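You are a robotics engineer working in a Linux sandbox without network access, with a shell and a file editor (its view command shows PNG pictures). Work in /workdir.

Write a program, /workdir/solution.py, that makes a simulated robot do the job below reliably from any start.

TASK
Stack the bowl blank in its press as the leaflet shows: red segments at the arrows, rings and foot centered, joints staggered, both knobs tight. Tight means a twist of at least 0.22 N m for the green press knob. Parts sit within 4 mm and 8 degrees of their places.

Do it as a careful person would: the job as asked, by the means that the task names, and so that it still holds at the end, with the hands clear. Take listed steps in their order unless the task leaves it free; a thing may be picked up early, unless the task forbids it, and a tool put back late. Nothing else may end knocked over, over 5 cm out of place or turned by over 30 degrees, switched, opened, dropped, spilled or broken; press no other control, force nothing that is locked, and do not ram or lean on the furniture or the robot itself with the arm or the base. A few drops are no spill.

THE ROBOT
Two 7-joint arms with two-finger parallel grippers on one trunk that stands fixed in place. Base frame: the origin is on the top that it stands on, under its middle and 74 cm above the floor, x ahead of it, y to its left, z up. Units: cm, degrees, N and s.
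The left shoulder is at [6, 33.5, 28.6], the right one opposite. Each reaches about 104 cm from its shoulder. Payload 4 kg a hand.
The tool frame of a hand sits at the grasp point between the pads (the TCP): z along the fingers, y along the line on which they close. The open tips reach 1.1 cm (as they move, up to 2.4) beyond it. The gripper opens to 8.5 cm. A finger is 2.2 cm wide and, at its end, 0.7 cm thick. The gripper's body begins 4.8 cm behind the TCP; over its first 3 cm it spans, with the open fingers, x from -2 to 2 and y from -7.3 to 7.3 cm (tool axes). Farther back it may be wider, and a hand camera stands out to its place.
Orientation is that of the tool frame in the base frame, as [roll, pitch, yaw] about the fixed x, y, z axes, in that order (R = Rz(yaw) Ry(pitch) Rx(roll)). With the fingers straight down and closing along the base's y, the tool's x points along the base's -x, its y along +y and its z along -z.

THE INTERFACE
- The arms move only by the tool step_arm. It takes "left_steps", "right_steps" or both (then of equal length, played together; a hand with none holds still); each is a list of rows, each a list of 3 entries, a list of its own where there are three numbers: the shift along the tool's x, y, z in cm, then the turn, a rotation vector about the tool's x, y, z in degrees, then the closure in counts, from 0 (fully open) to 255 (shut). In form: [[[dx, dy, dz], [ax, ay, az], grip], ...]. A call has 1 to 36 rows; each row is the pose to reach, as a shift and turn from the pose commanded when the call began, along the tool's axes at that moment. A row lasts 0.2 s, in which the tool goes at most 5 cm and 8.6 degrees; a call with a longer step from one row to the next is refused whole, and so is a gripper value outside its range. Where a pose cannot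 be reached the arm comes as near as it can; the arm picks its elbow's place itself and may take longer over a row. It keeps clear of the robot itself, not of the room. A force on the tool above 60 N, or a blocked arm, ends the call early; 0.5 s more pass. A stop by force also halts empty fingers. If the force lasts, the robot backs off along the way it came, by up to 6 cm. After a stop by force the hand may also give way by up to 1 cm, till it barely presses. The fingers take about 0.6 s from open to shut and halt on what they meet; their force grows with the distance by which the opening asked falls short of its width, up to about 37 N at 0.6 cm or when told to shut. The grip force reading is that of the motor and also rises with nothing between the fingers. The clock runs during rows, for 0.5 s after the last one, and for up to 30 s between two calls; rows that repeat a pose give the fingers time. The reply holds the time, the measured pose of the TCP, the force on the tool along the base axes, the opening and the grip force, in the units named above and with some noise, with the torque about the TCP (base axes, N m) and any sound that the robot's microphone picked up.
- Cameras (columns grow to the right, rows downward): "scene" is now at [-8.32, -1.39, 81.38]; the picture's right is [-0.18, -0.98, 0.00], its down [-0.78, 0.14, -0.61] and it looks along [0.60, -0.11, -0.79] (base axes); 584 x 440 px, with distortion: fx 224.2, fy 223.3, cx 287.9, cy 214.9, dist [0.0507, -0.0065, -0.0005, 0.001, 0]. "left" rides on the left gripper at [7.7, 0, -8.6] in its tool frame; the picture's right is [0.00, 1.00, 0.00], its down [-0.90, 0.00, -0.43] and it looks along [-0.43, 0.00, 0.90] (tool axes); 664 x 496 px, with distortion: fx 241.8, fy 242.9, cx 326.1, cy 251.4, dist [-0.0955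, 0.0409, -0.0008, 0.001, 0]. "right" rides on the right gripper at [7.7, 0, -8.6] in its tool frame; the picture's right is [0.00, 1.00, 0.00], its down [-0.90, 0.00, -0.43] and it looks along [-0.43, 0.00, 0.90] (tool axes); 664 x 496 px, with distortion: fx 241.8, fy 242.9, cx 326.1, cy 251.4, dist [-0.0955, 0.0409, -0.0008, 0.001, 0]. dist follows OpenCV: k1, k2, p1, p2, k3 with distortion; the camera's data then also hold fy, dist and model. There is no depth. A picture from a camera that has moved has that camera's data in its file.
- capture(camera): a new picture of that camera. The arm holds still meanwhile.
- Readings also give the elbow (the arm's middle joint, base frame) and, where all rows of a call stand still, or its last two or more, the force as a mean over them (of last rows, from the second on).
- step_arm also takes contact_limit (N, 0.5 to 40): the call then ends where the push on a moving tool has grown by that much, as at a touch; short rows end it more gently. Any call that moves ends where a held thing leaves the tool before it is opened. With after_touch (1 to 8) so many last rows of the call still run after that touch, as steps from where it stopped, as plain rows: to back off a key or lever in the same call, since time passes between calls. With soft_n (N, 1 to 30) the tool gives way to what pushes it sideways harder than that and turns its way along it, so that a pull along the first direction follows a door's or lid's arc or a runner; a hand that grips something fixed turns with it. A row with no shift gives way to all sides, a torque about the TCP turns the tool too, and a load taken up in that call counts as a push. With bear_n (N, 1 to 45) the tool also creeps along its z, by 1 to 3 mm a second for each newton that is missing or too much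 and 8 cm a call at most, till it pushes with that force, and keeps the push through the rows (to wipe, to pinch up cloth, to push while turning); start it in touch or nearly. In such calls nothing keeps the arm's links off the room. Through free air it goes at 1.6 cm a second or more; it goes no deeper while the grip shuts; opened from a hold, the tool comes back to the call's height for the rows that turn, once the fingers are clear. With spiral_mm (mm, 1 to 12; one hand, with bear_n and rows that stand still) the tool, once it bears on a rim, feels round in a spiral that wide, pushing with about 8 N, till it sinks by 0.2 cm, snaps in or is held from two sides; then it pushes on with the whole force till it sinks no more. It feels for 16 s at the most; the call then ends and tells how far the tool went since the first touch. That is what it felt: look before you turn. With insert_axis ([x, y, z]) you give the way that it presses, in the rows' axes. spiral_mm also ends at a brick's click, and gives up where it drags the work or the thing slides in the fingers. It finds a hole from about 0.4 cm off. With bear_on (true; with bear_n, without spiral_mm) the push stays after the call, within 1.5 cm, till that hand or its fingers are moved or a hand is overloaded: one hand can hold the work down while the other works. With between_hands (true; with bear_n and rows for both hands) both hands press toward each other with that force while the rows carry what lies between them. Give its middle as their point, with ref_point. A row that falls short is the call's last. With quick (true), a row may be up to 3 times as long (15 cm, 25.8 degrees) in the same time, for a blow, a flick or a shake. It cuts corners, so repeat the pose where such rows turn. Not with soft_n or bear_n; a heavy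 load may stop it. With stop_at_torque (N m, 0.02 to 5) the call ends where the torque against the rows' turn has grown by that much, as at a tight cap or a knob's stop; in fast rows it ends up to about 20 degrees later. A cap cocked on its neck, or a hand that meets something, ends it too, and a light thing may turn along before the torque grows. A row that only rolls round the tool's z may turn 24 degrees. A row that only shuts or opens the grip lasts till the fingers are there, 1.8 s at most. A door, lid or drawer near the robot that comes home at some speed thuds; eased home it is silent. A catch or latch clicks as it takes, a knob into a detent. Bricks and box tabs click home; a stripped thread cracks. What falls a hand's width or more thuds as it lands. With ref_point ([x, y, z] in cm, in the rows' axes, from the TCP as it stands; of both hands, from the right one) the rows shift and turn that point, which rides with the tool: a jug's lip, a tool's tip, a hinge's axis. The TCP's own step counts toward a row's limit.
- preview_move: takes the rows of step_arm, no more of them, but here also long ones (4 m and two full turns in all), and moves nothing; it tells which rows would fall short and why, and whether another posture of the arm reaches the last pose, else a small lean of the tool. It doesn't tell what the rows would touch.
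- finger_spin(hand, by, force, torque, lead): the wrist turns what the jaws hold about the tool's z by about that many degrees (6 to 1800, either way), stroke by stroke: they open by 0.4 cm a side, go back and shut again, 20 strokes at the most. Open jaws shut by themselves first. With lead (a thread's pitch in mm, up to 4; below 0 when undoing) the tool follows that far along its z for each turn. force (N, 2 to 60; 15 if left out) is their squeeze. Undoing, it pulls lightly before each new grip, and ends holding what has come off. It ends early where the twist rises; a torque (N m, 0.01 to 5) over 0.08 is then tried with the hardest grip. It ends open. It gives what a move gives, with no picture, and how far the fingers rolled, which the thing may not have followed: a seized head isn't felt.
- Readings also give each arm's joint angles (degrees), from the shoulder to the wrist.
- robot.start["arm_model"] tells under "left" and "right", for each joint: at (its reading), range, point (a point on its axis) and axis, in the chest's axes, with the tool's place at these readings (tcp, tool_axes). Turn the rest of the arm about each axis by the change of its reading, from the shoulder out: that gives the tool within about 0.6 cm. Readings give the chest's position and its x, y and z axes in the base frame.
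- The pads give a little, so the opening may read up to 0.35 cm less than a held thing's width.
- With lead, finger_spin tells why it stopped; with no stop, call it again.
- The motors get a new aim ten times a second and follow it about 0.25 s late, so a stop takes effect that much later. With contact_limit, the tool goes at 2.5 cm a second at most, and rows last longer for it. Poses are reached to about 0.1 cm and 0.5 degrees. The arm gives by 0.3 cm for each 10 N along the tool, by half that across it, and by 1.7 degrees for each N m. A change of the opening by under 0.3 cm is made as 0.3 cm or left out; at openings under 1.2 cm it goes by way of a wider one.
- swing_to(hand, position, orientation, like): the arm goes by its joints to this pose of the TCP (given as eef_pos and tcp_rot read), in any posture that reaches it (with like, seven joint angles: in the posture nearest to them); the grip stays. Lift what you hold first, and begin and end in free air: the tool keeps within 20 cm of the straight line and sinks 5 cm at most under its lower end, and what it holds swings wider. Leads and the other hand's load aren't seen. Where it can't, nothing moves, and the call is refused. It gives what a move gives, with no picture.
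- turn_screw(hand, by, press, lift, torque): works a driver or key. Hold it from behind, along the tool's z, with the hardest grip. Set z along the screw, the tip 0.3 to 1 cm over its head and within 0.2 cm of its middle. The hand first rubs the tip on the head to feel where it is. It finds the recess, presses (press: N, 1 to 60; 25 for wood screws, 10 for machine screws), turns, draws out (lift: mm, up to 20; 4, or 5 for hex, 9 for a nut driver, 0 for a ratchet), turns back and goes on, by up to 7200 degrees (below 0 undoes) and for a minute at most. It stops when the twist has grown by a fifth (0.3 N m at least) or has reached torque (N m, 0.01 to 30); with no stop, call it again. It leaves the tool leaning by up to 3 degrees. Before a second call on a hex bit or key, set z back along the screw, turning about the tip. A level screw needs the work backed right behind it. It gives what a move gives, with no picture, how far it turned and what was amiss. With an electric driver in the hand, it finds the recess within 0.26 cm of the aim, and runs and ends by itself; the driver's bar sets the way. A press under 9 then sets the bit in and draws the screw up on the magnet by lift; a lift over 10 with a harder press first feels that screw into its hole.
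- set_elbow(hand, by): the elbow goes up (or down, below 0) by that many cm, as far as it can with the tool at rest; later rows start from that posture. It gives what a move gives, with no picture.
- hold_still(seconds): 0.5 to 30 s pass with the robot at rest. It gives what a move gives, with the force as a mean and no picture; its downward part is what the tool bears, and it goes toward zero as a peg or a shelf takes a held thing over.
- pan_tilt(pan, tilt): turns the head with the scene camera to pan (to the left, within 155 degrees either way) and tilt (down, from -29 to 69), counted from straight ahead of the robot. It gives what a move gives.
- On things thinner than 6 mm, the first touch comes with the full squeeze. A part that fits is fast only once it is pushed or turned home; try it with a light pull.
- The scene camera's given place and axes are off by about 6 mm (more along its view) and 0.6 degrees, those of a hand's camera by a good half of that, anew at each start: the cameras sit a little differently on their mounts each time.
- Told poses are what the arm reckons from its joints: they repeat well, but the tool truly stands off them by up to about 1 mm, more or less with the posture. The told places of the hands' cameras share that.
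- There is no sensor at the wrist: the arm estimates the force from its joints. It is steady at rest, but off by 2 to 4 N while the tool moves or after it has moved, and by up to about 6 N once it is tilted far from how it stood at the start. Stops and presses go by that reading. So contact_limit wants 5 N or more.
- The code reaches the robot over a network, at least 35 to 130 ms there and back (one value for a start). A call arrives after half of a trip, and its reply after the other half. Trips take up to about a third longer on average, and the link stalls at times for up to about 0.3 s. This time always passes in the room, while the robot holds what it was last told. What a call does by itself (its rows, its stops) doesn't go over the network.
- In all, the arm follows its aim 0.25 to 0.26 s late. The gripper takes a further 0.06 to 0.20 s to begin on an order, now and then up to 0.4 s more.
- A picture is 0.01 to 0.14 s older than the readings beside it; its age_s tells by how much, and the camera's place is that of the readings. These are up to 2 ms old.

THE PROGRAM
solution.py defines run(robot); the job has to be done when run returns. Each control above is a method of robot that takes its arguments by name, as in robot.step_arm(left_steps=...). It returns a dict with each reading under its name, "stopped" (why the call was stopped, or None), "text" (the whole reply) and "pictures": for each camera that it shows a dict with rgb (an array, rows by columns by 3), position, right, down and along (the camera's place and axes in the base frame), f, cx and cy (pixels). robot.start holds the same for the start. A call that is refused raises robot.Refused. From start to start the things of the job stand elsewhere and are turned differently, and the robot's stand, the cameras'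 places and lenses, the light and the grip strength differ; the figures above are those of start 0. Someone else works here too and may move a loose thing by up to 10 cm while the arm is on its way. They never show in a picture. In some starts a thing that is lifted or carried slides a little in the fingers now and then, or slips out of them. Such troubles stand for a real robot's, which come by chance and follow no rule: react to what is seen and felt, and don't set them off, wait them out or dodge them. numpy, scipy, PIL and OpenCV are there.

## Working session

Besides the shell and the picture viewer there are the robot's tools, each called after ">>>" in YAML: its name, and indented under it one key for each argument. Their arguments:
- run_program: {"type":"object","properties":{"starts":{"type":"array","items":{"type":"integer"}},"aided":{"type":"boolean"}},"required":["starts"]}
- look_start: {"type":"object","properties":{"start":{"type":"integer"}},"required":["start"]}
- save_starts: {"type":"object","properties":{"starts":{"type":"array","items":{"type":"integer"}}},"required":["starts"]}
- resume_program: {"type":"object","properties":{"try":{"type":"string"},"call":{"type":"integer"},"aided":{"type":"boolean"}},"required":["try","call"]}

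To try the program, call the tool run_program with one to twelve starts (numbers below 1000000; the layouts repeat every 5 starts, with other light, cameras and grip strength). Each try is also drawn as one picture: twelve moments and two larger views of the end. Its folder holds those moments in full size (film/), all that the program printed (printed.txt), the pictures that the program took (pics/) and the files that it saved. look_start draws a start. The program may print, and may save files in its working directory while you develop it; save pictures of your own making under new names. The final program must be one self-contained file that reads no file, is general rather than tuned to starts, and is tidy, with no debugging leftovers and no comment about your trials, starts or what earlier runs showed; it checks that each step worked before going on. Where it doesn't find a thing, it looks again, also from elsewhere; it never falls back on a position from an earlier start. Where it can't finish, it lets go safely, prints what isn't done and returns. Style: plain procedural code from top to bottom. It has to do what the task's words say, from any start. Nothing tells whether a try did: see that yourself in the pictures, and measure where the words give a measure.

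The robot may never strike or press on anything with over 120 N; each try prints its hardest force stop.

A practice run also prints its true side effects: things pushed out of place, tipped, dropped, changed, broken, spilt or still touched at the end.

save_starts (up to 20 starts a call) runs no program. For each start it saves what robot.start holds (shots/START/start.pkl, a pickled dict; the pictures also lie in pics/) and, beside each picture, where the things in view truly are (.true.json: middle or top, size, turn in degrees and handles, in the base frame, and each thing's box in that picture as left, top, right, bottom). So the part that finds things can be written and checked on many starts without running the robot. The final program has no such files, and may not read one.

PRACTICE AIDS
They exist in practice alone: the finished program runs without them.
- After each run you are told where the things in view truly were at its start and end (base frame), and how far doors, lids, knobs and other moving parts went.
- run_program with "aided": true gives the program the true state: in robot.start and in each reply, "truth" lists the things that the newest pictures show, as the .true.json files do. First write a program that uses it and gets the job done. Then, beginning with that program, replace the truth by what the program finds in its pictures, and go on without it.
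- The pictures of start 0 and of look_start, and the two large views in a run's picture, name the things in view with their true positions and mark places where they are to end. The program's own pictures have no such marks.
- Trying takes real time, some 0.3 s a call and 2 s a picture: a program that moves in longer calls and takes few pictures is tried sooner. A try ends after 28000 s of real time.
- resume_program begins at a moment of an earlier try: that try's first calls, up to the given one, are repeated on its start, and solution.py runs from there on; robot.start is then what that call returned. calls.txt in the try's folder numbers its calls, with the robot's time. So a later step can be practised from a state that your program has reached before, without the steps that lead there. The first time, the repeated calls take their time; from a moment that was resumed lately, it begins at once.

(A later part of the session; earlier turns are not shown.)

```bash
cd /workdir; ls; wc -l src/*.py dev/*.py; cat src/a_shapes.py
```

```text
dev
pics
runs
shots
solution.py
src
src_016
start0
v
   223 src/a_shapes.py
   237 src/b_vision.py
   277 src/c_motion.py
   189 src/d_find.py
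   492 src/e_task.py
    15 src/z_debug.py
    10 dev/a1.py
     4 dev/a2.py
    80 dev/ba.py
    20 dev/ba_parts.py
    29 dev/ba_parts2.py
    24 dev/ba_parts3.py
    14 dev/ba_press.py
     8 dev/build.py
    40 dev/cam.py
    29 dev/colours.py
     7 dev/crop.py
    33 dev/h.py
    27 dev/k1.py
    39 dev/k2.py
    14 dev/k3.py
    16 dev/k4.py
    14 dev/k5.py
    21 dev/kin.py
    29 dev/mv.py
    33 dev/mv2.py
    14 dev/resume.py
    17 dev/sheet.py
    56 dev/simplan.py
    13 dev/t1.py
    18 dev/t2.py
    30 dev/t3.py
    17 dev/t4.py
  2089 total
"""Stacks the segmented bowl blank in its press and clamps it.

Lengths are in cm and angles in degrees. A pose is a 4 x 4 matrix. Every thing is found by
matching its edges in the pictures of the hand cameras.
"""
import functools
import itertools

import cv2
import numpy as np
from scipy.optimize import linear_sum_assignment
from scipy.spatial import ConvexHull
from scipy.spatial.transform import Rotation


# ---------------------------------------------------------------- geometry

def pose(position=(0, 0, 0), turn=(0, 0, 0)):
    matrix = np.eye(4)
    matrix[:3, :3] = cv2.Rodrigues(np.radians(np.asarray(turn, float)))[0]
    matrix[:3, 3] = position
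    return matrix


def level(x, y, z, yaw=0.0):
    return pose((x, y, z), (0, 0, yaw))


def inverse(matrix):
    return np.linalg.inv(matrix)


def mapped(matrix, points):
    return np.asarray(points, float) @ matrix[:3, :3].T + matrix[:3, 3]


def shifted(matrix, by):
    return pose(by) @ matrix


def nudged(matrix, change):
    """The pose shifted by change[:3] and turned about its own origin by change[3:], in base axes."""
    result = pose(turn=change[3:]) @ matrix
    result[:3, 3] = matrix[:3, 3] + change[:3]
    return result


def raised(matrix, z):
    return shifted(matrix, (0, 0, z - matrix[2, 3]))


def turn_of(matrix):
    return Rotation.from_matrix(matrix[:3, :3]).as_rotvec(degrees=True)


def difference(matrix, other):
    """The change that nudges the other pose into this one."""
    return np.r_[matrix[:3, 3] - other[:3, 3], turn_of(matrix @ inverse(other))]


def yaw_of(matrix):
    return np.degrees(np.arctan2(matrix[1, 0], matrix[0, 0]))


def lean_of(matrix):
    return np.degrees(np.arccos(np.clip(matrix[2, 2], -1, 1)))


def wrapped(angle, period=360.0):
    return (angle + period / 2) % period - period / 2


def apart(first, second):
    return np.linalg.norm(first[:3, 3] - second[:3, 3])


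# ---------------------------------------------------------------- the things

MAT_TOP, BOARD_TOP, FENCE_TOP, ROD_TOP = 0.9, 2.1, 2.7, 14.1
ROD_X, ROD_RADIUS, THREAD_MM = 11.5, 0.4, 1.25
GROOVE_RADIUS = 6.63
SEGMENTS = ("red segment", "dark segment", "pale segment")
PARTS = {"knob": 2, "bar": 1, "foot": 1, "small ring": 1, "large ring": 1,
         "pale segment": 6, "dark segment": 3, "red segment": 3}


def polygon(sides, apothem):
    angles = (np.arange(sides) + 0.5) * 2 * np.pi / sides
    return np.c_[np.cos(angles), np.sin(angles)] * apothem / np.cos(np.pi / sides)


def rectangle(half_x, half_y):
    return polygon(4, 1) * (half_x, half_y)


def at_height(outline, z):
    return np.c_[outline, np.full(len(outline), float(z))]


def solid(corners):
    """The planes of the convex body round the corners; inside, all of them read below zero."""
    return np.unique(ConvexHull(corners).equations.round(5), axis=0)


def prism(outline, low, high):
    return solid(np.vstack([at_height(outline, low), at_height(outline, high)]))


def hoop(inner, outer, low, high):
    inside, outside = polygon(12, inner), polygon(12, outer)
    return [prism(np.array([inside[i - 1], inside[i], outside[i], outside[i - 1]]), low, high) for i in range(12)]


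def rim(outline, z, step, facing=0, rise=0):
    """Samples of a level edge, as rows of: point, direction, its wall's normal, the rise to that wall's other edge."""
    rows = []
    for start, end in zip(outline, np.roll(outline, -1, 0)):
        length = np.linalg.norm(end - start)
        dx, dy = (end - start) / length
        count = max(1, round(length / step) - 1)
        for share in (np.arange(count) + 1) / (count + 1):
            rows.append([*(start + share * (end - start)), z, dx, dy, 0, facing * dy, -facing * dx, 0, rise])
    return np.array(rows)


def wall(outline, low, high, step, facing=1):
    return np.vstack([rim(outline, high, step, facing, low - high), rim(outline, low, step, facing, high - low)])


def segment_shape(colour):
    outline = np.array([[1.2, -2.05], [1.2, 2.05], [-1.2, 1.41], [-1.2, -1.41]])
    uprights = [[x, y, z, 0, 0, 1, 0, 0, 0, 0] for x, y in outline for z in (0.7, 1.1, 1.5)]
    return dict(edges=np.vstack([wall(outline, 0, 2.2, 0.24), uprights]), solids=[prism(outline, 0, 2.2)],
                outline=rim(outline, 2.2, 0.5), face=at_height(np.vstack([0.3 * outline, 0.7 * outline]), 2.2),
                colour=colour, period=360, yaw_step=8, height=2.2)


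def ring_shape(inner, outer, colour):
    inside, outside = polygon(12, inner), polygon(12, outer)
    return dict(edges=np.vstack([wall(outside, 0, 1.8, 0.6), wall(inside, 0, 1.8, 0.45, -1)]),
                solids=hoop(inner, outer, 0, 1.8), outline=np.vstack([rim(outside, 1.8, 1.2), rim(inside, 1.8, 0.8)]),
                face=at_height(polygon(12, (inner + outer) / 2), 1.8), colour=colour, period=30, yaw_step=5, height=1.8)


def foot_shape():
    disc, tenon = polygon(64, 4.4), polygon(40, 2.2)
    return dict(edges=np.vstack([wall(disc, 0, 1.2, 1), rim(tenon, 2.8, 1)]),
                solids=[prism(polygon(16, 4.3), 0, 1.2), prism(polygon(16, 2.15), 1.2, 2.8)],
                outline=rim(disc, 1.2, 1), face=at_height(np.vstack([polygon(8, 3.6), polygon(4, 1)]), 1.2),
                colour=(0.30, -0.20, 75), period=1, yaw_step=1, height=2.8)


def bar_shape():
    outline, hole = rectangle(13.3, 1.8), polygon(12, 0.48)
    holes = [rim(hole + (x, 0), 2.2, 1) for x in (-ROD_X, ROD_X)]
    ends = [row for row in wall(outline, 0, 2.2, 0.3) if abs(row[4]) > 0.5]
    sides = [row for row in wall(outline, 0, 2.2, 0.8) if abs(row[4]) < 0.5]
    return dict(edges=np.vstack([ends, sides, *holes]), solids=[prism(outline, 0, 2.2)],
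                outline=np.vstack([rim(outline, 2.2, 2), [row for row in ends if row[2] > 0]]),
                face=at_height(np.c_[np.linspace(-10, 10, 9), np.zeros(9)], 2.2),
                colour=(0.09, -0.15, 205), period=180, yaw_step=1.5, height=2.2)


def knob_shape():
    angles = np.arange(48) * np.pi / 24
    head = np.c_[np.cos(angles), np.sin(angles)] * (1.92 + 0.15 * np.cos(6 * angles))[:, None]
    cap, hub = rim(polygon(20, 0.84), 3.1, 1), rim(polygon(16, 0.8), 0, 1, 1, 1.9)
    return dict(edges=np.vstack([wall(head, 1.92, 3.0, 1), cap, hub]),
                solids=[prism(polygon(12, 1.75), 1.92, 3.0), prism(polygon(12, 0.77), 0, 1.92)],
                outline=rim(head, 3.0, 1), face=at_height(polygon(8, 1.3), 3.0),
                colour=(-0.60, -0.40, 135), period=60, yaw_step=10, height=3.0)


def press_shape():
    board, outer, inner, disc = rectangle(13.5, 10), polygon(12, 9.23), polygon(12, 7.9), polygon(12, 5.35)
    rods = [prism(polygon(8, ROD_RADIUS) + (x, 0), BOARD_TOP, ROD_TOP) for x in (-ROD_X, ROD_X)]
    edges = [rim(board, BOARD_TOP, 1.2), wall(outer, BOARD_TOP, FENCE_TOP, 0.7),
             wall(inner, BOARD_TOP, FENCE_TOP, 0.7, -1), wall(disc, BOARD_TOP, FENCE_TOP, 0.6)]
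    shafts = [(x, 0, z) for x in (-ROD_X, ROD_X) for z in np.arange(ROD_TOP, BOARD_TOP, -0.5)]
    return dict(edges=np.vstack(edges), spikes=np.vstack([at_height(polygon(4, 0.3), 0) + point for point in shafts]),
                solids=[prism(board, 0, BOARD_TOP), prism(disc, BOARD_TOP, FENCE_TOP), *rods,
                        *hoop(7.9, 9.23, BOARD_TOP, FENCE_TOP)],
                outline=np.vstack([rim(o, FENCE_TOP, 3) for o in (outer, inner, disc, board)]),
                face=at_height(np.vstack([polygon(12, 8.3), polygon(6, 1.5)]), FENCE_TOP),
                colour=(0.20, -0.35, 155), period=180, yaw_step=3, height=FENCE_TOP)


# Colours are log(red / green), log(blue / green) and the green value.
SHAPES = {
    "press": press_shape(),
    "red segment": segment_shape((0.61, -0.28, 105)),
    "dark segment": segment_shape((0.27, -0.20, 100)),
    "pale segment": segment_shape((0.04, -0.08, 220)),
    "large ring": ring_shape(4.6, 7.2, (0.26, -0.30, 165)),
    "small ring": ring_shape(3.0, 6.0, (0.09, -0.13, 210)),
    "foot": foot_shape(),
    "bar": bar_shape(),
    "knob": knob_shape(),
}


def tip_length(width):
    """How far the finger tips reach beyond the grasp point at this opening."""
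    return np.sqrt(5.75 ** 2 - (width / 2 - 0.565) ** 2) - 3.3


def hand_corners(width):
    """The hand as convex bodies in the tool frame, the two pads first."""
    half, tip = width / 2, tip_length(width)
    pad = [(half, tip), (half + 0.7, tip), (half + 0.9, tip - 3.75), (half, tip - 3.75)]
    finger = [(half, tip - 3.6), (half + 1.5, tip - 3.6), (half + 3.1, tip - 4.9), (half + 3.1, tip - 5.6), (half, tip - 5.6)]
    links = [(half, tip - 5.0), (half + 3.1, tip - 5.0), (6.4 + 0.15 * (width - 2.4), -6.9), (4.0, -10), (0.5, -10), (0.5, -8)]
    bodies = [[(x, side * y, z) for x in (-depth, depth) for y, z in outline]
              for outline, depth in ((pad, 1.1), (finger, 1.4), (links, 1.95)) for side in (-1, 1)]
    bodies.append([(x, y, z) for x, y in rectangle(2, 4) for z in (-5.6, -10)])
    bodies.append([(x, y, z) for x, y in polygon(12, 4.2) for z in (-8.5, -31)])
    bodies.append([(x, y, z) for x in (3, 10) for y in (-2.3, 2.3) for z in (-8.5, -14)])
    return [np.array(body, float) for body in bodies]


@functools.lru_cache(maxsize=None)
def hand_solids(width):
    return [solid(corners) for corners in hand_corners(width)]
```

```bash
cd /workdir; cat src/c_motion.py
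```

```text
# ---------------------------------------------------------------- knowing the arms

HANDS = ("right", "left")
UPPER_ARM, FOREARM, WRIST_BACK = 42.0, 31.4, 30.9
TRAVEL_Z, WIDE = 20.0, 8.5
# Ways of doing a thing are weighed by a cost; from this cost on, a way is ruled out.
RULED_OUT = 100


def pointing(position, yaw, tilt=0.0):
    """Fingers down with the camera's side toward yaw; tilt leans the wrist away from the camera."""
    return pose(position, (0, 0, yaw)) @ pose(turn=(0, -tilt, 0)) @ pose(turn=(180, 0, 0))


def heading(tool):
    return np.degrees(np.arctan2(tool[0, 1], -tool[1, 1]))


def arm_line(hand, tool):
    """From the shoulder to the wrist."""
    return mapped(tool, (0, 0, -WRIST_BACK)) - state["shoulder"][hand]


def bearing(hand, tool):
    line = arm_line(hand, tool)
    return np.degrees(np.arctan2(line[1], line[0]))


def strain(hand, tool):
    """The cost of a pose for this arm, reckoned with the elbow at its highest."""
    line = arm_line(hand, tool)
    length, ahead = np.linalg.norm(line), line[:2] / np.linalg.norm(line[:2])
    rise = np.arcsin(line[2] / length) + np.arccos(np.clip(
        (length ** 2 + UPPER_ARM ** 2 - FOREARM ** 2) / (2 * length * UPPER_ARM), -1, 1))
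    elbow = UPPER_ARM * np.r_[np.cos(rise) * ahead, np.sin(rise)]
    wrist_bend = np.degrees(np.arccos(np.clip((line - elbow) @ tool[:3, 2] / FOREARM, -1, 1)))
    roll = abs(wrapped(heading(tool) - bearing(hand, tool)))
    bulges = mapped(tool, [(9, 0, -11), (0, 0, -15), (0, 0, -WRIST_BACK)])[:, :2]
    to_arm = min(np.linalg.norm(bulges - shoulder[:2], axis=1).min() for shoulder in state["shoulder"].values())
    return (RULED_OUT * (not 25.3 < length < 71.5 or wrist_bend > 114) + 0.4 * max(0, 33 - length, length - 63)
            + 0.2 * max(0, np.degrees(rise) - 80) + 0.15 * max(0, wrist_bend - 95, 20 - wrist_bend)
            + 0.06 * max(0, roll - 135) + 0.5 * max(0, 19 - to_arm))


def crowding(tool, width, things):
    """The cost of a pose of the hand among the things; it is ruled out where the hand would touch one."""
    points = np.vstack([mapped(place, np.vstack([SHAPES[kind]["edges"][:, :3], SHAPES[kind]["face"],
                                                 SHAPES[kind].get("spikes", np.zeros((0, 3)))]))
                        for kind, place in things])
    points = mapped(inverse(tool), points)
    points = np.vstack([points[np.linalg.norm(points, axis=1) < 20], (50, 50, 50)])
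    gaps = [(points @ planes[:, :3].T + planes[:, 3]).max(1).min() for planes in hand_solids(round(width, 1))]
    return RULED_OUT * (min(gaps[:2]) < 0.1 or min(gaps[2:]) < 0.25) + 4 * max(0, 1.3 - min(gaps[2:]))


def posture(hand, joints):
    """The arm at these joint angles: its tool, the height of its elbow, and how the tool moves with each joint."""
    model, link, points, axes = state["arm"][hand], state["chest"], [], []
    for point, axis, change in zip(model["point"], model["axis"], joints - model["at"]):
        points.append(mapped(link, point))
        axes.append(link[:3, :3] @ axis)
        link = link @ pose(point, axis * change) @ pose(-point)
    tool = link @ pose(model["tcp"])
    tool[:3, :3] = tool[:3, :3] @ model["tool_axes"].T
    rates = np.vstack([np.radians(np.cross(axes, tool[:3, 3] - points)).T, np.transpose(axes)])
    return dict(joints=joints, tool=tool, elbow=points[3][2], rates=rates)


def rehearse(hand, arm, poses):
    """The postures along the poses. Like the robot, it turns the joints as little as it can."""
    path = [arm]
    for tool in poses:
        step = np.linalg.lstsq(path[-1]["rates"], difference(tool, path[-1]["tool"]), rcond=None)[0]
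        path.append(posture(hand, path[-1]["joints"] + step))
    return path[1:]


def with_high_elbow(hand, arm):
    """The posture with the same pose of the tool and the elbow nearly at its highest."""
    tool = arm["tool"]
    for _ in range(30):
        idle = 5 * np.linalg.svd(arm["rates"])[2][-1]
        higher = max((posture(hand, arm["joints"] + step) for step in (idle, -idle)), key=lambda a: a["elbow"])
        if higher["elbow"] < arm["elbow"] + 0.12:
            break
        arm = rehearse(hand, higher, [tool])[0]
    return arm


def discomfort(hand, arm):
    """The cost of a posture: joints near their ends, a twisted arm, an elbow low over the bench."""
    low, high = state["arm"][hand]["range"].T
    margins = np.minimum(arm["joints"] - low, high - arm["joints"])
    return (RULED_OUT * (margins.min() < 1 or arm["elbow"] < 40) + 0.15 * np.maximum(0, 20 - margins).sum()
            + 0.0003 * (arm["joints"][[2, 4]] ** 2).sum() + 0.4 * max(0, 50 - arm["elbow"]))


def between(start, goal, turn=None, stride=4.0, swing=8.4):
    """Poses along the straight way, turning by turn about the vertical (the short way if left out)."""
    turn = wrapped(heading(goal) - heading(start)) if turn is None else turn
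    rest = turn_of(inverse(start) @ level(0, 0, 0, -turn) @ goal)
    count = int(np.ceil(max(apart(start, goal) / stride, (abs(turn) + np.linalg.norm(rest)) / swing, 1)))
    poses = []
    for share in np.arange(1, count + 1) / count:
        poses.append(level(0, 0, 0, share * turn) @ start @ pose(turn=share * rest))
        poses[-1][:3, 3] = start[:3, 3] + share * (goal[:3, 3] - start[:3, 3])
    return poses


def route(hand, start, goal, turn, **pace):
    """Up, across and down, turning where the arm is freest."""
    if abs(turn) < 5 and np.linalg.norm((start - goal)[:2, 3]) < 1:
        return between(start, goal, **pace)
    first, last = (raised(tool, max(TRAVEL_Z, tool[2, 3])) for tool in (start, goal))
    way = np.linspace(first[:3, 3], last[:3, 3], 9)
    spot = min(way, key=lambda point: abs(np.linalg.norm(point[:2] - state["shoulder"][hand][:2]) - 47))
    before, after = shifted(first, spot - way[0]), shifted(last, spot - way[-1])
    legs = ((start, first, 0), (first, before, 0), (before, after, turn), (after, last, 0), (last, goal, 0))
    return [tool for leg in legs if leg[2] or not np.allclose(*leg[:2]) for tool in between(*leg, **pace)]


def easiest_route(hand, arm, start, goal, beyond):
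    """Of the ways to the goal and on beyond it, turning either way round and lifting the elbow or not, the easiest."""
    short, options = wrapped(heading(goal) - heading(start)), []
    for turn in (short, short - np.copysign(360, short)):
        poses = route(hand, start, goal, turn)
        whole = poses + between(goal, beyond)
        plain = rehearse(hand, arm, whole)
        least_roll = int(np.argmin([abs(passed["joints"][6]) for passed in plain[:len(poses)]]))
        for pause in (None, least_roll + 1, len(poses)):
            path = plain
            if pause:
                lifted = with_high_elbow(hand, plain[pause - 1])
                path = plain[:pause] + [lifted] + rehearse(hand, lifted, whole[pause:])
            costs = [discomfort(hand, passed) for passed in path]
            options.append(dict(cost=max(costs) + costs[-1] + 0.002 * abs(turn) + 0.4 * bool(pause),
                                turn=turn, poses=poses, pause=pause, end=path[-1]))
    return min(options, key=lambda option: option["cost"])


# ---------------------------------------------------------------- moving

def call(control, **arguments):
    reply = getattr(state["robot"], control)(**arguments)
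    state["readings"].update(reply)
    state["calls"] = state.get("calls", 0) + 1  #D
    return reply


def reading(hand, name):
    return np.array(state["readings"][f"{hand}_{name}"], float)


def measured(hand):
    tool = pose(reading(hand, "eef_pos"))
    tool[:3, :3] = Rotation.from_euler("xyz", reading(hand, "tcp_rot"), degrees=True).as_matrix()
    return tool


def posture_now(hand):
    return posture(hand, reading(hand, "joint angles"))


def look(hand):
    """A new view, placed so that it agrees with the reading of the tool."""
    view = make_view(hand, call("capture", camera=hand)["pictures"][hand], float(reading(hand, "width")))
    offset = reading(hand, "eef_pos") - view["tool"][:3, 3]
    view["told"], view["tool"] = shifted(view["told"], offset), shifted(view["tool"], offset)
    state["views"] = state["views"][-9:] + [view]
    log("look", hand, view["width"])  #D
    keep_view(view)  #D
    return view


def rows_for(hand, poses):
    origin, counts = inverse(state["aim"][hand]), int(np.clip(round((8.48 - state["opening"][hand]) * 30), 0, 255))
    rows = [[(origin @ tool)[:3, 3].tolist(), turn_of(origin @ tool).tolist(), counts] for tool in poses]
    return {f"{hand}_steps": rows}


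def forget_aim(hand):
    state["aim"][hand], state["aim readings"][hand] = measured(hand), 1


def follow(hand, poses, touching=False, **options):
    """Runs the poses and keeps track of the pose last commanded. Tells whether the hand got there."""
    for first in range(0, len(poses), 36):
        reply = call("step_arm", **rows_for(hand, poses[first:first + 36]), **options)
        aim = poses[first:first + 36][-1]
        error = difference(measured(hand), aim)
        log("  move", hand[0], aim[:3, 3], "h%.0f" % heading(aim), "err", error, "F", reading(hand, "contact_force"), "w", reading(hand, "width"), "j", reading(hand, "joint angles").round(), "el", reading(hand, "elbow")[2], options or "", extra(reply))  #D
        if reply["stopped"] or not touching and (np.linalg.norm(error[:3]) > 0.4 or np.linalg.norm(error[3:]) > 2):
            forget_aim(hand)
            return False
        if not touching:
            state["aim readings"][hand] = min(state["aim readings"][hand] + 1, 8)
            aim = nudged(aim, error / state["aim readings"][hand])
        state["aim"][hand] = aim
    return True


def move(hand, goal, stride=4.0, **options):
    return follow(hand, between(state["aim"][hand], goal, stride=stride), **options)


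def set_opening(hand, width):
    state["opening"][hand] = width
    follow(hand, [state["aim"][hand]], touching=True)


def lift_elbow(hand, least=0.5):
    """Lifts the elbow, clear of what stands on the bench, if it has sunk by so much."""
    arm = posture_now(hand)
    sag = with_high_elbow(hand, arm)["elbow"] - arm["elbow"]
    if sag > least:
        reply = call("set_elbow", hand=hand, by=float(sag))
        log("  elbow", hand, "%.1f" % sag, reading(hand, "joint angles").round(), "meant", with_high_elbow(hand, arm)["joints"].round(), extra(reply))  #D
        state["aim readings"][hand] = 1


def travel(hand, goal, beyond=None):
    """Goes to the goal by way of free air, so that the arm can go on to the pose beyond. Tells whether it got there."""
    for _ in range(3):
        way = easiest_route(hand, posture_now(hand), state["aim"][hand], goal, goal if beyond is None else beyond)
        poses, pause = way["poses"], way["pause"] or 0
        log("  travel", hand, "cost %.1f turn %.0f" % (way["cost"], way["turn"]), way["pause"], len(poses), way["end"]["joints"].round())  #D
        if follow(hand, poses[:pause]):
            if pause:
                lift_elbow(hand)
            if follow(hand, poses[pause:]):
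                return True
        log("NOTE travel short", hand, "cost %.1f" % way["cost"], extra(state["readings"])[:200])  #D
        if state["readings"]["stopped"]:
            break
    return False


def reach_costs(hand, goals):
    """The costs of going to these poses one after the other."""
    arm, start, ways = posture_now(hand), state["aim"][hand], []
    for goal in goals:
        ways.append(easiest_route(hand, arm, start, raised(goal, max(TRAVEL_Z, goal[2, 3])), goal))
        arm, start = ways[-1]["end"], goal
    costs = [way["cost"] for way in ways]
    if max(costs) < RULED_OUT:
        poses = route(hand, state["aim"][hand], goals[0], ways[0]["turn"], stride=100, swing=90)
        text = call("preview_move", **rows_for(hand, poses))["text"]
        if "fall short" in text: log("  preview", text[:200])  #D
        costs[0] += RULED_OUT * ("would meet" in text)
    return costs


def park(hand):
    """Takes the hand out to its own side and, there, unwinds the arm's joints."""
    if hand in state["parked"]:
        return
    shoulder = state["shoulder"][hand]
    outward = np.sign(shoulder[1])
    spot = pointing((shoulder[0] + 45, shoulder[1] + 12 * outward, 34), 15 * outward)
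    if not travel(hand, spot) or np.abs(reading(hand, "joint angles")[[0, 2, 4]]).max() > 45:
        move(hand, raised(state["aim"][hand], spot[2, 3]))
        try:
            call("swing_to", hand=hand, position=spot[:3, 3].tolist(), like=[0, 20, 0, 80, 0, 80, 0],
                 orientation=Rotation.from_matrix(spot[:3, :3]).as_euler("xyz", degrees=True).tolist())
            log("NOTE swing", hand, reading(hand, "joint angles"), extra(state["readings"]))  #D
        except state["robot"].Refused as refusal:
            print(f"The {hand} arm stays as it is: {refusal}")
        forget_aim(hand)
    state["parked"].add(hand)


def make_room(hand):
    """Sends the other hand out of the way."""
    park(HANDS[1 - HANDS.index(hand)])
    state["parked"].discard(hand)
```

```bash
cd /workdir; cat src/e_task.py
```

```text
# ---------------------------------------------------------------- picking and placing

HOVER_FIT = 0.72
STROKE = 160
# The twist asked of a knob, in N m: the 0.22 of the task, and a margin for the error of the arm's estimate.
TWIST = 0.45


def grip_spec(kind):
    """Where a kind is held: the point on its top, the width there, how deep the tips go, the tilts to try."""
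    if kind in SEGMENTS:
        return dict(point=(0, 0, 2.2), width=2.4, depth=1.42, sides=(90, -90), tilts=(30, 20, 10, 0, 40), turns=[0])
    return {
        "large ring": dict(point=(5.9, 0, 1.8), width=2.6, depth=1.6, sides=(90, -90), tilts=(10, 0), turns=range(0, 360, 30)),
        "small ring": dict(point=(4.5, 0, 1.8), width=3.0, depth=1.6, sides=(90, -90), tilts=(10, 0), turns=range(0, 360, 30)),
        "foot": dict(point=(0, 0, 2.8), width=4.4, depth=1.4, sides=(0,), tilts=(10, 0, 20), turns=range(0, 360, 30)),
        "bar": dict(point=(0, 0, 2.2), width=3.6, depth=2.0, sides=(0,), tilts=(25, 35, 15), turns=(0, 180)),
        "knob": dict(point=(0, 0, 3.0), width=3.75, depth=2.5, sides=(0,), tilts=(0,), turns=range(0, 360, 60)),
    }[kind]


def grasp_on(kind, side, tilt):
    """The tool's pose in the frame of the part."""
    spec, lean = grip_spec(kind), np.radians(tilt)
    back = tip_length(spec["width"]) + (1.1 * np.sin(lean) - spec["depth"]) / np.cos(lean)
    return pointing(spec["point"], side, tilt) @ pose((0, 0, -back))


def ways(kind, place, things, play, roll=None):
    """For each way to hold a part that sits at this place: the cost of each of its like-looking turns."""
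    spec, result = grip_spec(kind), {}
    for side, tilt, turn in itertools.product(spec["sides"], spec["tilts"], spec["turns"]):
        tool = place @ level(0, 0, 0, turn) @ grasp_on(kind, side, tilt)
        tight = crowding(tool, spec["width"] + play, things)
        for hand in HANDS:
            result.setdefault((hand, side, tilt), {})[turn] = (
                tight + strain(hand, tool) + 0.5 * strain(hand, raised(tool, TRAVEL_Z))
                + 0.002 * abs(wrapped(heading(tool) - heading(state["aim"][hand])))
                + (0 if roll is None else 0.05 * abs(wrapped(heading(tool) - bearing(hand, tool) - roll))))
    return result


def best_choice(kind, picks, puts):
    """The part, seat and way to do next: the hardest pair of the best matching of parts to seats."""
    def cost(way, i, j):
        return (min(picks[i][way].values()) + min(puts[j][way].values())
                + 0.5 * grip_spec(kind)["tilts"].index(way[2]) + 2 * (way[0] in state["parked"]))

    best = [[min((cost(way, i, j), way) for way in picks[i]) for j in range(len(puts))] for i in range(len(picks))]
    pairs = zip(*linear_sum_assignment([[min(entry[0], RULED_OUT) for entry in row] for row in best]))
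    choices = [(best[i][j][0], i, j, best[i][j][1]) for i, j in pairs if best[i][j][0] < RULED_OUT]
    return max(choices)[1:] if choices else None


def plan(kind, seats, play):
    """Chooses a part, a seat, a hand and a grasp that the arm can carry out, or gives None."""
    parts = loose(kind)
    picks = [ways(kind, part["pose"], surroundings(part), play) for part in parts]
    puts = [ways(kind, state["press"] @ seat, surroundings(), 0.8, 80 if kind == "knob" else None) for seat in seats]
    for part, options in zip(parts, picks):
        for way in part["balked"]:
            options[way] = {0: RULED_OUT}
    while choice := best_choice(kind, picks, puts):
        i, j, way = choice
        hand, grasp = way[0], grasp_on(kind, *way[1:])
        pick_turn, put_turn = (min(costs, key=costs.get) for costs in (picks[i][way], puts[j][way]))
        place, seat = parts[i]["pose"] @ level(0, 0, 0, pick_turn), seats[j] @ level(0, 0, 0, put_turn)
        make_room(hand)
        to_pick, to_put = reach_costs(hand, [place @ grasp, state["press"] @ seat @ grasp])
        log("PLAN" if max(to_pick, to_put) < RULED_OUT else "  no", kind, show(place), "seat %.0f" % yaw_of(seat), way, "cost %.1f %.1f route %.1f %.1f" % (picks[i][way][pick_turn], puts[j][way][put_turn], to_pick, to_put))  #D
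        if to_pick >= RULED_OUT:
            picks[i][way][pick_turn] = RULED_OUT
        elif to_put >= RULED_OUT:
            puts[j][way][put_turn] = RULED_OUT
        else:
            parts[i]["pose"] = place
            return dict(part=parts[i], index=j, seat=seat, way=way, hand=hand, grasp=grasp, play=play)
    return None


def forget(part):
    state["loose"] = [other for other in state["loose"] if other is not part]
    lost_at(part["kind"], part["pose"])


def lost_at(kind, place):
    """Notes where a search for the kind should begin; older views no longer count."""
    state["last seen"][kind], state["views"] = [place[:3, 3]], []


def holding(hand, kind):
    return abs(reading(hand, "width") - grip_spec(kind)["width"] + 0.1) < 0.45


def let_go(hand, kind, play=0.8):
    set_opening(hand, grip_spec(kind)["width"] + play)
    state["held"].pop(hand, None)
    move(hand, shifted(state["aim"][hand], (0, 0, 3 + grip_spec(kind)["depth"])), 1.5)


def sight_loose(hand, part):
    """The pose of a loose part as seen from close by, on the floor that fits best. None if it isn't there."""
    view, kind, others = look(hand), part["kind"], surroundings(part)
    slack = RESTING * (1, 1, 0.3, 1, 1, 1)
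    place, share = fit(kind, part["pose"], [view], slack, others)
    if share < 0.92:
        sight = camera_of(view)[:3, 3] - mapped(place, (0, 0, SHAPES[kind]["height"]))
        fits = [fit(kind, shifted(place, sight * (floor - place[2, 3]) / sight[2]), [view], slack, others) for floor in FLOORS]
        log("  floors %.2f" % share, np.array([f[1] for f in fits]))  #D
        place, share = max(fits + [(place, share + 0.05)], key=lambda f: f[1])
    log("pick", kind, show(place), "%.2f" % share, "moved", place[:3, 3] - part["pose"][:3, 3])  #D
    return settled(place) if share > HOVER_FIT and colour_suits(kind, place, [view], others) else None


def pick(job):
    """Takes a loose part. Tells whether the hand now holds it."""
    hand, part, grasp = job["hand"], job["part"], job["grasp"]
    kind = part["kind"]
    spec = grip_spec(kind)
    state["opening"][hand] = spec["width"] + job["play"]
    if not travel(hand, shifted(part["pose"] @ grasp, (0, 0, spec["depth"] + 2.5)), part["pose"] @ grasp):
        part["balked"].add(job["way"])
        return False
    place = sight_loose(hand, part)
    forget(part)
    if place is None:
        log("NOTE not there", kind, show(part["pose"]))  #D
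        return False
    state["origins"].append(place[:3, 3])
    move(hand, shifted(place @ grasp, (0, 0, spec["depth"] + 1)), touching=True)
    if move(hand, place @ grasp, 0.5, contact_limit=10):
        set_opening(hand, spec["width"] - 0.8)
        if holding(hand, kind):
            state["held"][hand] = dict(kind=kind, pose=inverse(grasp), origin=place, slid=False)
            return True
    log("NOTE grasp failed", kind)  #D
    let_go(hand, kind, job["play"])
    return False


def held_pose(hand, tool):
    return tool @ state["held"][hand]["pose"]


def tool_for(hand, place):
    return place @ inverse(state["held"][hand]["pose"])


def gap_above(hand, place):
    return held_pose(hand, measured(hand))[2, 3] - place[2, 3]


def sight_held(hand):
    """Measures how the part sits in the hand: as before, or slid along the pads and turned between them."""
    view, held = look(hand), state["held"][hand]
    kind, tool = held["kind"], view["tool"]
    part, share = fit(kind, tool @ held["pose"], [view], np.array([0.1, 0.1, 0.02, 0.3, 0.3, 0.7]), reaches=NEAR)
    if share < 0.9:
        closing = np.abs(inverse(held["pose"])[:3, 1]) > 0.7
        slack = np.r_[np.where(closing, 0.1, 0.4), np.where(closing, 6, 0.5)]
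        guesses = [tool @ pose((x, 0, z), (0, turn, 0)) @ held["pose"] for x in np.arange(-0.9, 1, 0.3)
                   for z in np.arange(0, 1.9, 0.3) for turn in range(-10, 11, 5)]
        slid, slid_share = best_fit(kind, guesses, [view], slack)
        log("slide? %.2f %.2f" % (share, slid_share))  #D
        if slid_share > share + 0.12:
            part, share, held["slid"] = slid, slid_share, True
            log("NOTE slid", kind, "%.2f" % share, (inverse(tool) @ part @ inverse(held["pose"]))[:3, 3], turn_of(inverse(tool) @ part @ inverse(held["pose"])))  #D
    change = inverse(tool @ held["pose"]) @ part  #D
    log("held", kind, show(part), "%.2f" % share, "change", change[:3, 3], turn_of(change))  #D
    if share > 0.55:
        held["pose"] = inverse(tool) @ part
    return view, share > 0.55


def lower(hand, place, start):
    """Lowers the held part from start cm above the place. Gives how far above it the part came to rest."""
    goal = tool_for(hand, place)
    move(hand, shifted(goal, (0, 0, start)), 0.6, touching=True)
    move(hand, shifted(goal, (0, 0, -0.12 - 0.2 * state["held"][hand]["slid"])), 0.15, touching=True, contact_limit=7)
    log("lowered: gap %.2f" % gap_above(hand, place))  #D
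    return gap_above(hand, place)


def set_down(hand):
    """Takes the held part back to where it lay, or else straight down, and lets go of it once it rests."""
    kind, place = state["held"][hand]["kind"], state["held"][hand]["origin"]
    log("NOTE set down", kind)  #D
    travel(hand, shifted(tool_for(hand, place), (0, 0, 4)), tool_for(hand, place))
    if holding(hand, kind):
        sight_held(hand)
        move(hand, shifted(state["aim"][hand], (0, 0, -gap_above(hand, place) - 1.2)), 0.25, touching=True, contact_limit=6)
    let_go(hand, kind, 1.4)
    lost_at(kind, measured(hand))


def put_segment(hand, kind, place):
    """Brings a held segment into the groove; between neighbours it comes in from outside, like a wedge."""
    if kind == "pale segment":
        outside = tool_for(hand, place @ pose((0.35, 0, 0)))
        move(hand, shifted(outside, (0, 0, 2.6)), touching=True)
        if not move(hand, shifted(outside, (0, 0, 0.9)), 0.3, touching=True, contact_limit=7):
            return False
    return lower(hand, place, 0.9) < 0.3


def put_flat(hand, kind, place):
    return lower(hand, place, 0.4) < 0.3


def put_bar(hand, kind, place):
    return lower(hand, place, ROD_TOP + 0.3 - place[2, 3]) < 0.3


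def put_knob(hand, kind, place):
    """Sets the held knob over the tip of its rod and turns it until the thread holds against a light pull."""
    tip = raised(place, ROD_TOP)
    move(hand, shifted(tool_for(hand, tip), (0, 0, 0.3)), touching=True)
    move(hand, shifted(tool_for(hand, tip), (0, 0, -0.8)), 0.1, touching=True, contact_limit=6)
    log("knob touch %.2f" % gap_above(hand, tip))  #D
    if gap_above(hand, tip) > -0.22:
        return False
    sunk = held_pose(hand, measured(hand))
    follow(hand, [tool_for(hand, sunk @ level(0, 0, 0, -angle)) for angle in range(8, STROKE + 1, 8)], touching=True, bear_n=5)
    forget_aim(hand)
    turned = state["aim"][hand]
    move(hand, shifted(turned, (0, 0, 0.3)), 0.1, touching=True)
    log("knob pull %.2f" % apart(measured(hand), turned))  #D
    caught = measured(hand)[2, 3] - turned[2, 3] < 0.17
    move(hand, turned, touching=True)
    return caught


def knob_on_rod(hand, seat):
    """The pose of the knob on this rod, from a new view, and its height above its seat."""
    view = look(hand)
    refit_press(view, [("knob", state["press"] @ seat)])
    guesses = [state["press"] @ seat @ level(0, 0, z, yaw) for z in (-0.3, 0, 0.3, 0.6, 0.9) for yaw in range(0, 60, 10)]
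    place, share = best_fit("knob", guesses, [view], np.array([0.3, 0.3, 0.3, 1, 1, 20]))
    log("knob seen", show(inverse(state["press"]) @ place), "%.2f" % share)  #D
    if share < 0.6:
        raise RuntimeError("a knob is not seen on its rod")
    return level(*place[:3, 3], yaw_of(place)), place[2, 3] - seat[2, 3]


def twist(hand, angle, step, **options):
    """Rolls the hand clockwise, following the thread. Tells whether it got all the way."""
    angles = np.linspace(0, angle, int(np.ceil(abs(angle) / step)) + 1)[1:]
    lead = THREAD_MM / 3600 * (angle > 0)
    return follow(hand, [state["aim"][hand] @ pose((0, 0, lead * a), (0, 0, a)) for a in angles], touching=True, **options)


def take_knob(hand, knob):
    """Grips the knob by two pairs of lobes, with the wrist wound back for a stroke."""
    width = grip_spec("knob")["width"]
    if state["opening"][hand] < width + 1.4:
        set_opening(hand, width + 1.4)
    along = bearing(hand, state["aim"][hand])
    wanted = along + 80 + wrapped(yaw_of(knob) - along - 80, 60)
    twist(hand, wrapped(heading(state["aim"][hand]) - along) - (wanted - along), 14)
    lift_elbow(hand, 4)
    if not move(hand, level(*knob[:3, 3], wanted) @ grasp_on("knob", 0, 0), 0.5, contact_limit=12):
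        return False
    set_opening(hand, width - 0.8)
    return abs(reading(hand, "width") - width) < 0.35


def knob_in_hand(hand):
    return level(*(state["aim"][hand] @ inverse(grasp_on("knob", 0, 0)))[:3, 3], heading(state["aim"][hand]))


def run_down(hand, seat):
    """Screws a started knob down until it touches the bar, or is about to."""
    resisted = False
    for _ in range(8):
        set_opening(hand, grip_spec("knob")["width"] + 1.4)
        knob, height = knob_on_rod(hand, seat)
        strokes = round(height / (THREAD_MM / 10) * 360 / STROKE)
        if strokes < 1 or resisted and height < 0.35:
            return
        for _ in range(min(strokes, 8)):
            resisted = not (take_knob(hand, knob) and twist(hand, STROKE, 14, stop_at_torque=TWIST))
            if resisted:
                break
            knob = knob_in_hand(hand)
    raise RuntimeError("a knob does not run down its rod")


def holds_twist(hand, idle):
    """Winds the wrist on by single degrees. Tells whether the knob stands against the twist, also at rest."""
    for _ in range(8):
        twist(hand, 1, 1)
        call("hold_still", seconds=1)
        log("   twist %.2f" % (reading(hand, "ft_torque")[2] - idle))  #D
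        if reading(hand, "ft_torque")[2] - idle > TWIST:
            return True
    return False


def tighten(hand, seat):
    """Turns a knob on slowly, by one stroke at most. Gives how far it went if it ended tight, else None."""
    make_room(hand)
    state["opening"][hand] = grip_spec("knob")["width"] + 1.4
    above = shifted(state["press"] @ seat @ grasp_on("knob", 0, 0), (0, 0, 4.5))
    travel(hand, pointing(above[:3, 3], bearing(hand, above) + 80))
    knob, _ = knob_on_rod(hand, seat)
    tight, turned = False, 0
    if take_knob(hand, knob):
        idle, start = reading(hand, "ft_torque")[2], heading(state["aim"][hand])
        while not tight and turned < STROKE - 10:
            tight = not twist(hand, min(54, STROKE - turned), 1.5, stop_at_torque=TWIST) and holds_twist(hand, idle)
            turned = wrapped(start - heading(state["aim"][hand]) - 90) + 90
            log("tighten", turned, tight, reading(hand, "ft_torque")[2] - idle)  #D
    forget_aim(hand)
    let_go(hand, "knob", 1.4)
    return turned if tight else None


def clamp():
    """Tightens the knobs in turn, so that the bar stays level, until both are found tight."""
    knobs, settled_count = state["knobs"][::-1], 0
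    for hand, seat in knobs * 6:
        turned = tighten(hand, seat)
        settled_count = 0 if turned is None else settled_count + 1 if turned < 15 else 1
        if settled_count == len(knobs):
            return
    raise RuntimeError("the knobs did not come tight")


def hover_height(kind, seat):
    if kind in ("bar", "knob"):
        return ROD_TOP + 0.7 - seat[2, 3]
    return {"red segment": 1.3, "dark segment": 1.3, "pale segment": 2.8}.get(kind, 1.0)


def line_up(hand, seat):
    """Looks at the held part and the press, and goes to just above the seat. Gives the seat as seen, or None."""
    kind = state["held"][hand]["kind"]
    for _ in range(4):
        view, seen = sight_held(hand)
        press = refit_press(view, [(kind, held_pose(hand, view["tool"]))])
        if not seen or press is None or not holding(hand, kind):
            return None
        hover = shifted(tool_for(hand, press @ seat), (0, 0, hover_height(kind, seat)))
        if apart(hover, state["aim"][hand]) < 0.45 and np.linalg.norm(difference(hover, state["aim"][hand])[3:]) < 2:
            return press @ seat
        over = raised(hover, max(hover[2, 3], state["aim"][hand][2, 3]))
        poses = between(state["aim"][hand], over) + between(over, hover, stride=3)
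        if max(discomfort(hand, arm) for arm in rehearse(hand, posture_now(hand), poses)) >= RULED_OUT:
            log("NOTE line up out of reach")  #D
            return None
        follow(hand, poses)
    return None


def deliver(hand, seat):
    """Carries the held part to its seat and puts it in. Tells whether it is in; if not, the hand ends empty."""
    kind = state["held"][hand]["kind"]
    put = put_segment if kind in SEGMENTS else {"bar": put_bar, "knob": put_knob}.get(kind, put_flat)
    goal = tool_for(hand, state["press"] @ seat)
    if travel(hand, raised(goal, TRAVEL_Z + 1), goal):
        for offset in [(0, 0), (-0.1, 0), (0.1, 0), (0, 0.1), (0, -0.1)]:
            place = line_up(hand, seat)
            if place is None:
                break
            if put(hand, kind, place @ pose((*offset, 0))) and holding(hand, kind):
                return True
            log("NOTE put failed", kind, offset)  #D
            move(hand, shifted(state["aim"][hand], (0, 0, hover_height(kind, seat) - gap_above(hand, place))), 1)
    if holding(hand, kind):
        set_down(hand)
    else:
        log("NOTE LOST", kind, show(measured(hand)), extra(state["readings"]))  #D
        del state["held"][hand]
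        lost_at(kind, measured(hand))
    return False


def seated(hand, kind, seat):
    """Looks whether the part that was let go sits in its place. If not, it counts as loose again."""
    view = look(hand)
    refit_press(view, [(kind, state["press"] @ seat)])
    place, share = fit(kind, state["press"] @ seat, [view], np.array([0.5, 0.5, 0.15, 2, 2, 5]), surroundings())
    error = difference(place, state["press"] @ seat)
    log("PLACED", kind, "%.2f" % share, "error", error)  #D
    if share > 0.6 and np.linalg.norm(error[:2]) < 0.3 and abs(error[2]) < 0.4 and np.linalg.norm(error[3:]) < 5:
        return True
    log("NOTE not seated", kind)  #D
    lost_at(kind, place)
    if share > 0.6:
        state["loose"].append(dict(kind=kind, pose=settled(place), balked=set()))
    return False


def install(kind, seats):
    """Brings one part of the kind to each of the seats, which are poses in the frame of the press."""
    seats, setbacks = list(seats), 0
    while seats:
        if setbacks > 8:
            raise RuntimeError(f"a {kind} could not be brought to its place")
        survey(kind, len(seats))
        if not loose(kind):
            raise RuntimeError(f"a {kind} was not found")
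        job = plan(kind, seats, 1.4) or plan(kind, seats, 0.7)
        if job is None:
            log("NOTE no plan", kind)  #D
            for hand in HANDS:
                park(hand)
            state["loose"], state["views"], setbacks = [], [], setbacks + 3
            continue
        hand, seat = job["hand"], job["seat"]
        done = pick(job) and deliver(hand, seat)
        if done and kind == "knob":
            del state["held"][hand]
            run_down(hand, seat)
            state["knobs"].append((hand, seat))
        if done:
            let_go(hand, kind)
        if done and (kind == "knob" or seated(hand, kind, seat)):
            state["stack"].append((kind, seat))
            seats.pop(job["index"])
            checkpoint()  #D
        else:
            setbacks += 1


# ---------------------------------------------------------------- the job

def begin(robot):
    state.clear()
    state.update({"robot": robot, "readings": dict(robot.start), "chest": pose(robot.start["chest position"]),
                  "views": [], "loose": [], "stack": [], "knobs": [], "origins": [], "parked": set()})
    state["chest"][:3, :3] = np.transpose(robot.start["chest axes"])
    for name in ("held", "aim", "aim readings", "arm", "shoulder", "camera on tool", "mount", "tint", "opening", "last seen"):
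        state[name] = {}
    for hand in HANDS:
        forget_aim(hand)
        picture = robot.start["pictures"][hand]
        state["arm"][hand] = {name: np.array(value, float) for name, value in robot.start["arm_model"][hand].items()}
        state["shoulder"][hand] = mapped(state["chest"], state["arm"][hand]["point"][1])
        state["camera on tool"][hand] = inverse(measured(hand)) @ make_view(hand, picture, WIDE)["told"]
        state["mount"][hand], state["tint"][hand], state["opening"][hand] = np.eye(4), np.zeros(3), WIDE
        state["views"].append(make_view(hand, picture, WIDE))


def groove_seats(angles):
    return [level(0, 0, 0, angle) @ pose((GROOVE_RADIUS, 0, BOARD_TOP)) for angle in angles]


def work():
    first_views = state["views"]
    state["press"] = find_press()
    for hand in ("left", "right"):
        calibrate_hand(hand)
    arrows = arrow_angles(state["views"][-4:])
    state["views"] = first_views + state["views"][-8:]
    for kind, count in PARTS.items():
        recall(kind, count)
    for kind in SEGMENTS:
        survey(kind, PARTS[kind])
    state["arrows"] = arrows  #D
    build(arrows)


def run(robot):
    begin(robot)
    try:
        work()
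        print("The blank is stacked and both knobs are tight.")
    except (RuntimeError, robot.Refused) as trouble:
        print(f"Not finished: {trouble}.")
        for hand in set(HANDS) - state["parked"]:
            if hand in state["held"]:
                set_down(hand)
            else:
                let_go(hand, "knob", 1.4)
    for hand in HANDS:
        park(hand)


def build(arrows):
    for kind, seats in (("red segment", groove_seats(arrows)),
                        ("dark segment", groove_seats(arrows + 60)),
                        ("pale segment", groove_seats(np.r_[arrows + 30, arrows + 90])),
                        ("large ring", [level(0, 0, 4.3, 15)]),
                        ("small ring", [level(0, 0, 6.1)]),
                        ("foot", [level(0, 0, 7.9)]),
                        ("bar", [level(0, 0, 10.7)]),
                        ("knob", [level(x, 0, 13.0) for x in (-ROD_X, ROD_X)])):
        install(kind, [seat for seat in seats if all(apart(seat, place) > 1 for _, place in state["stack"])])
    clamp()
```

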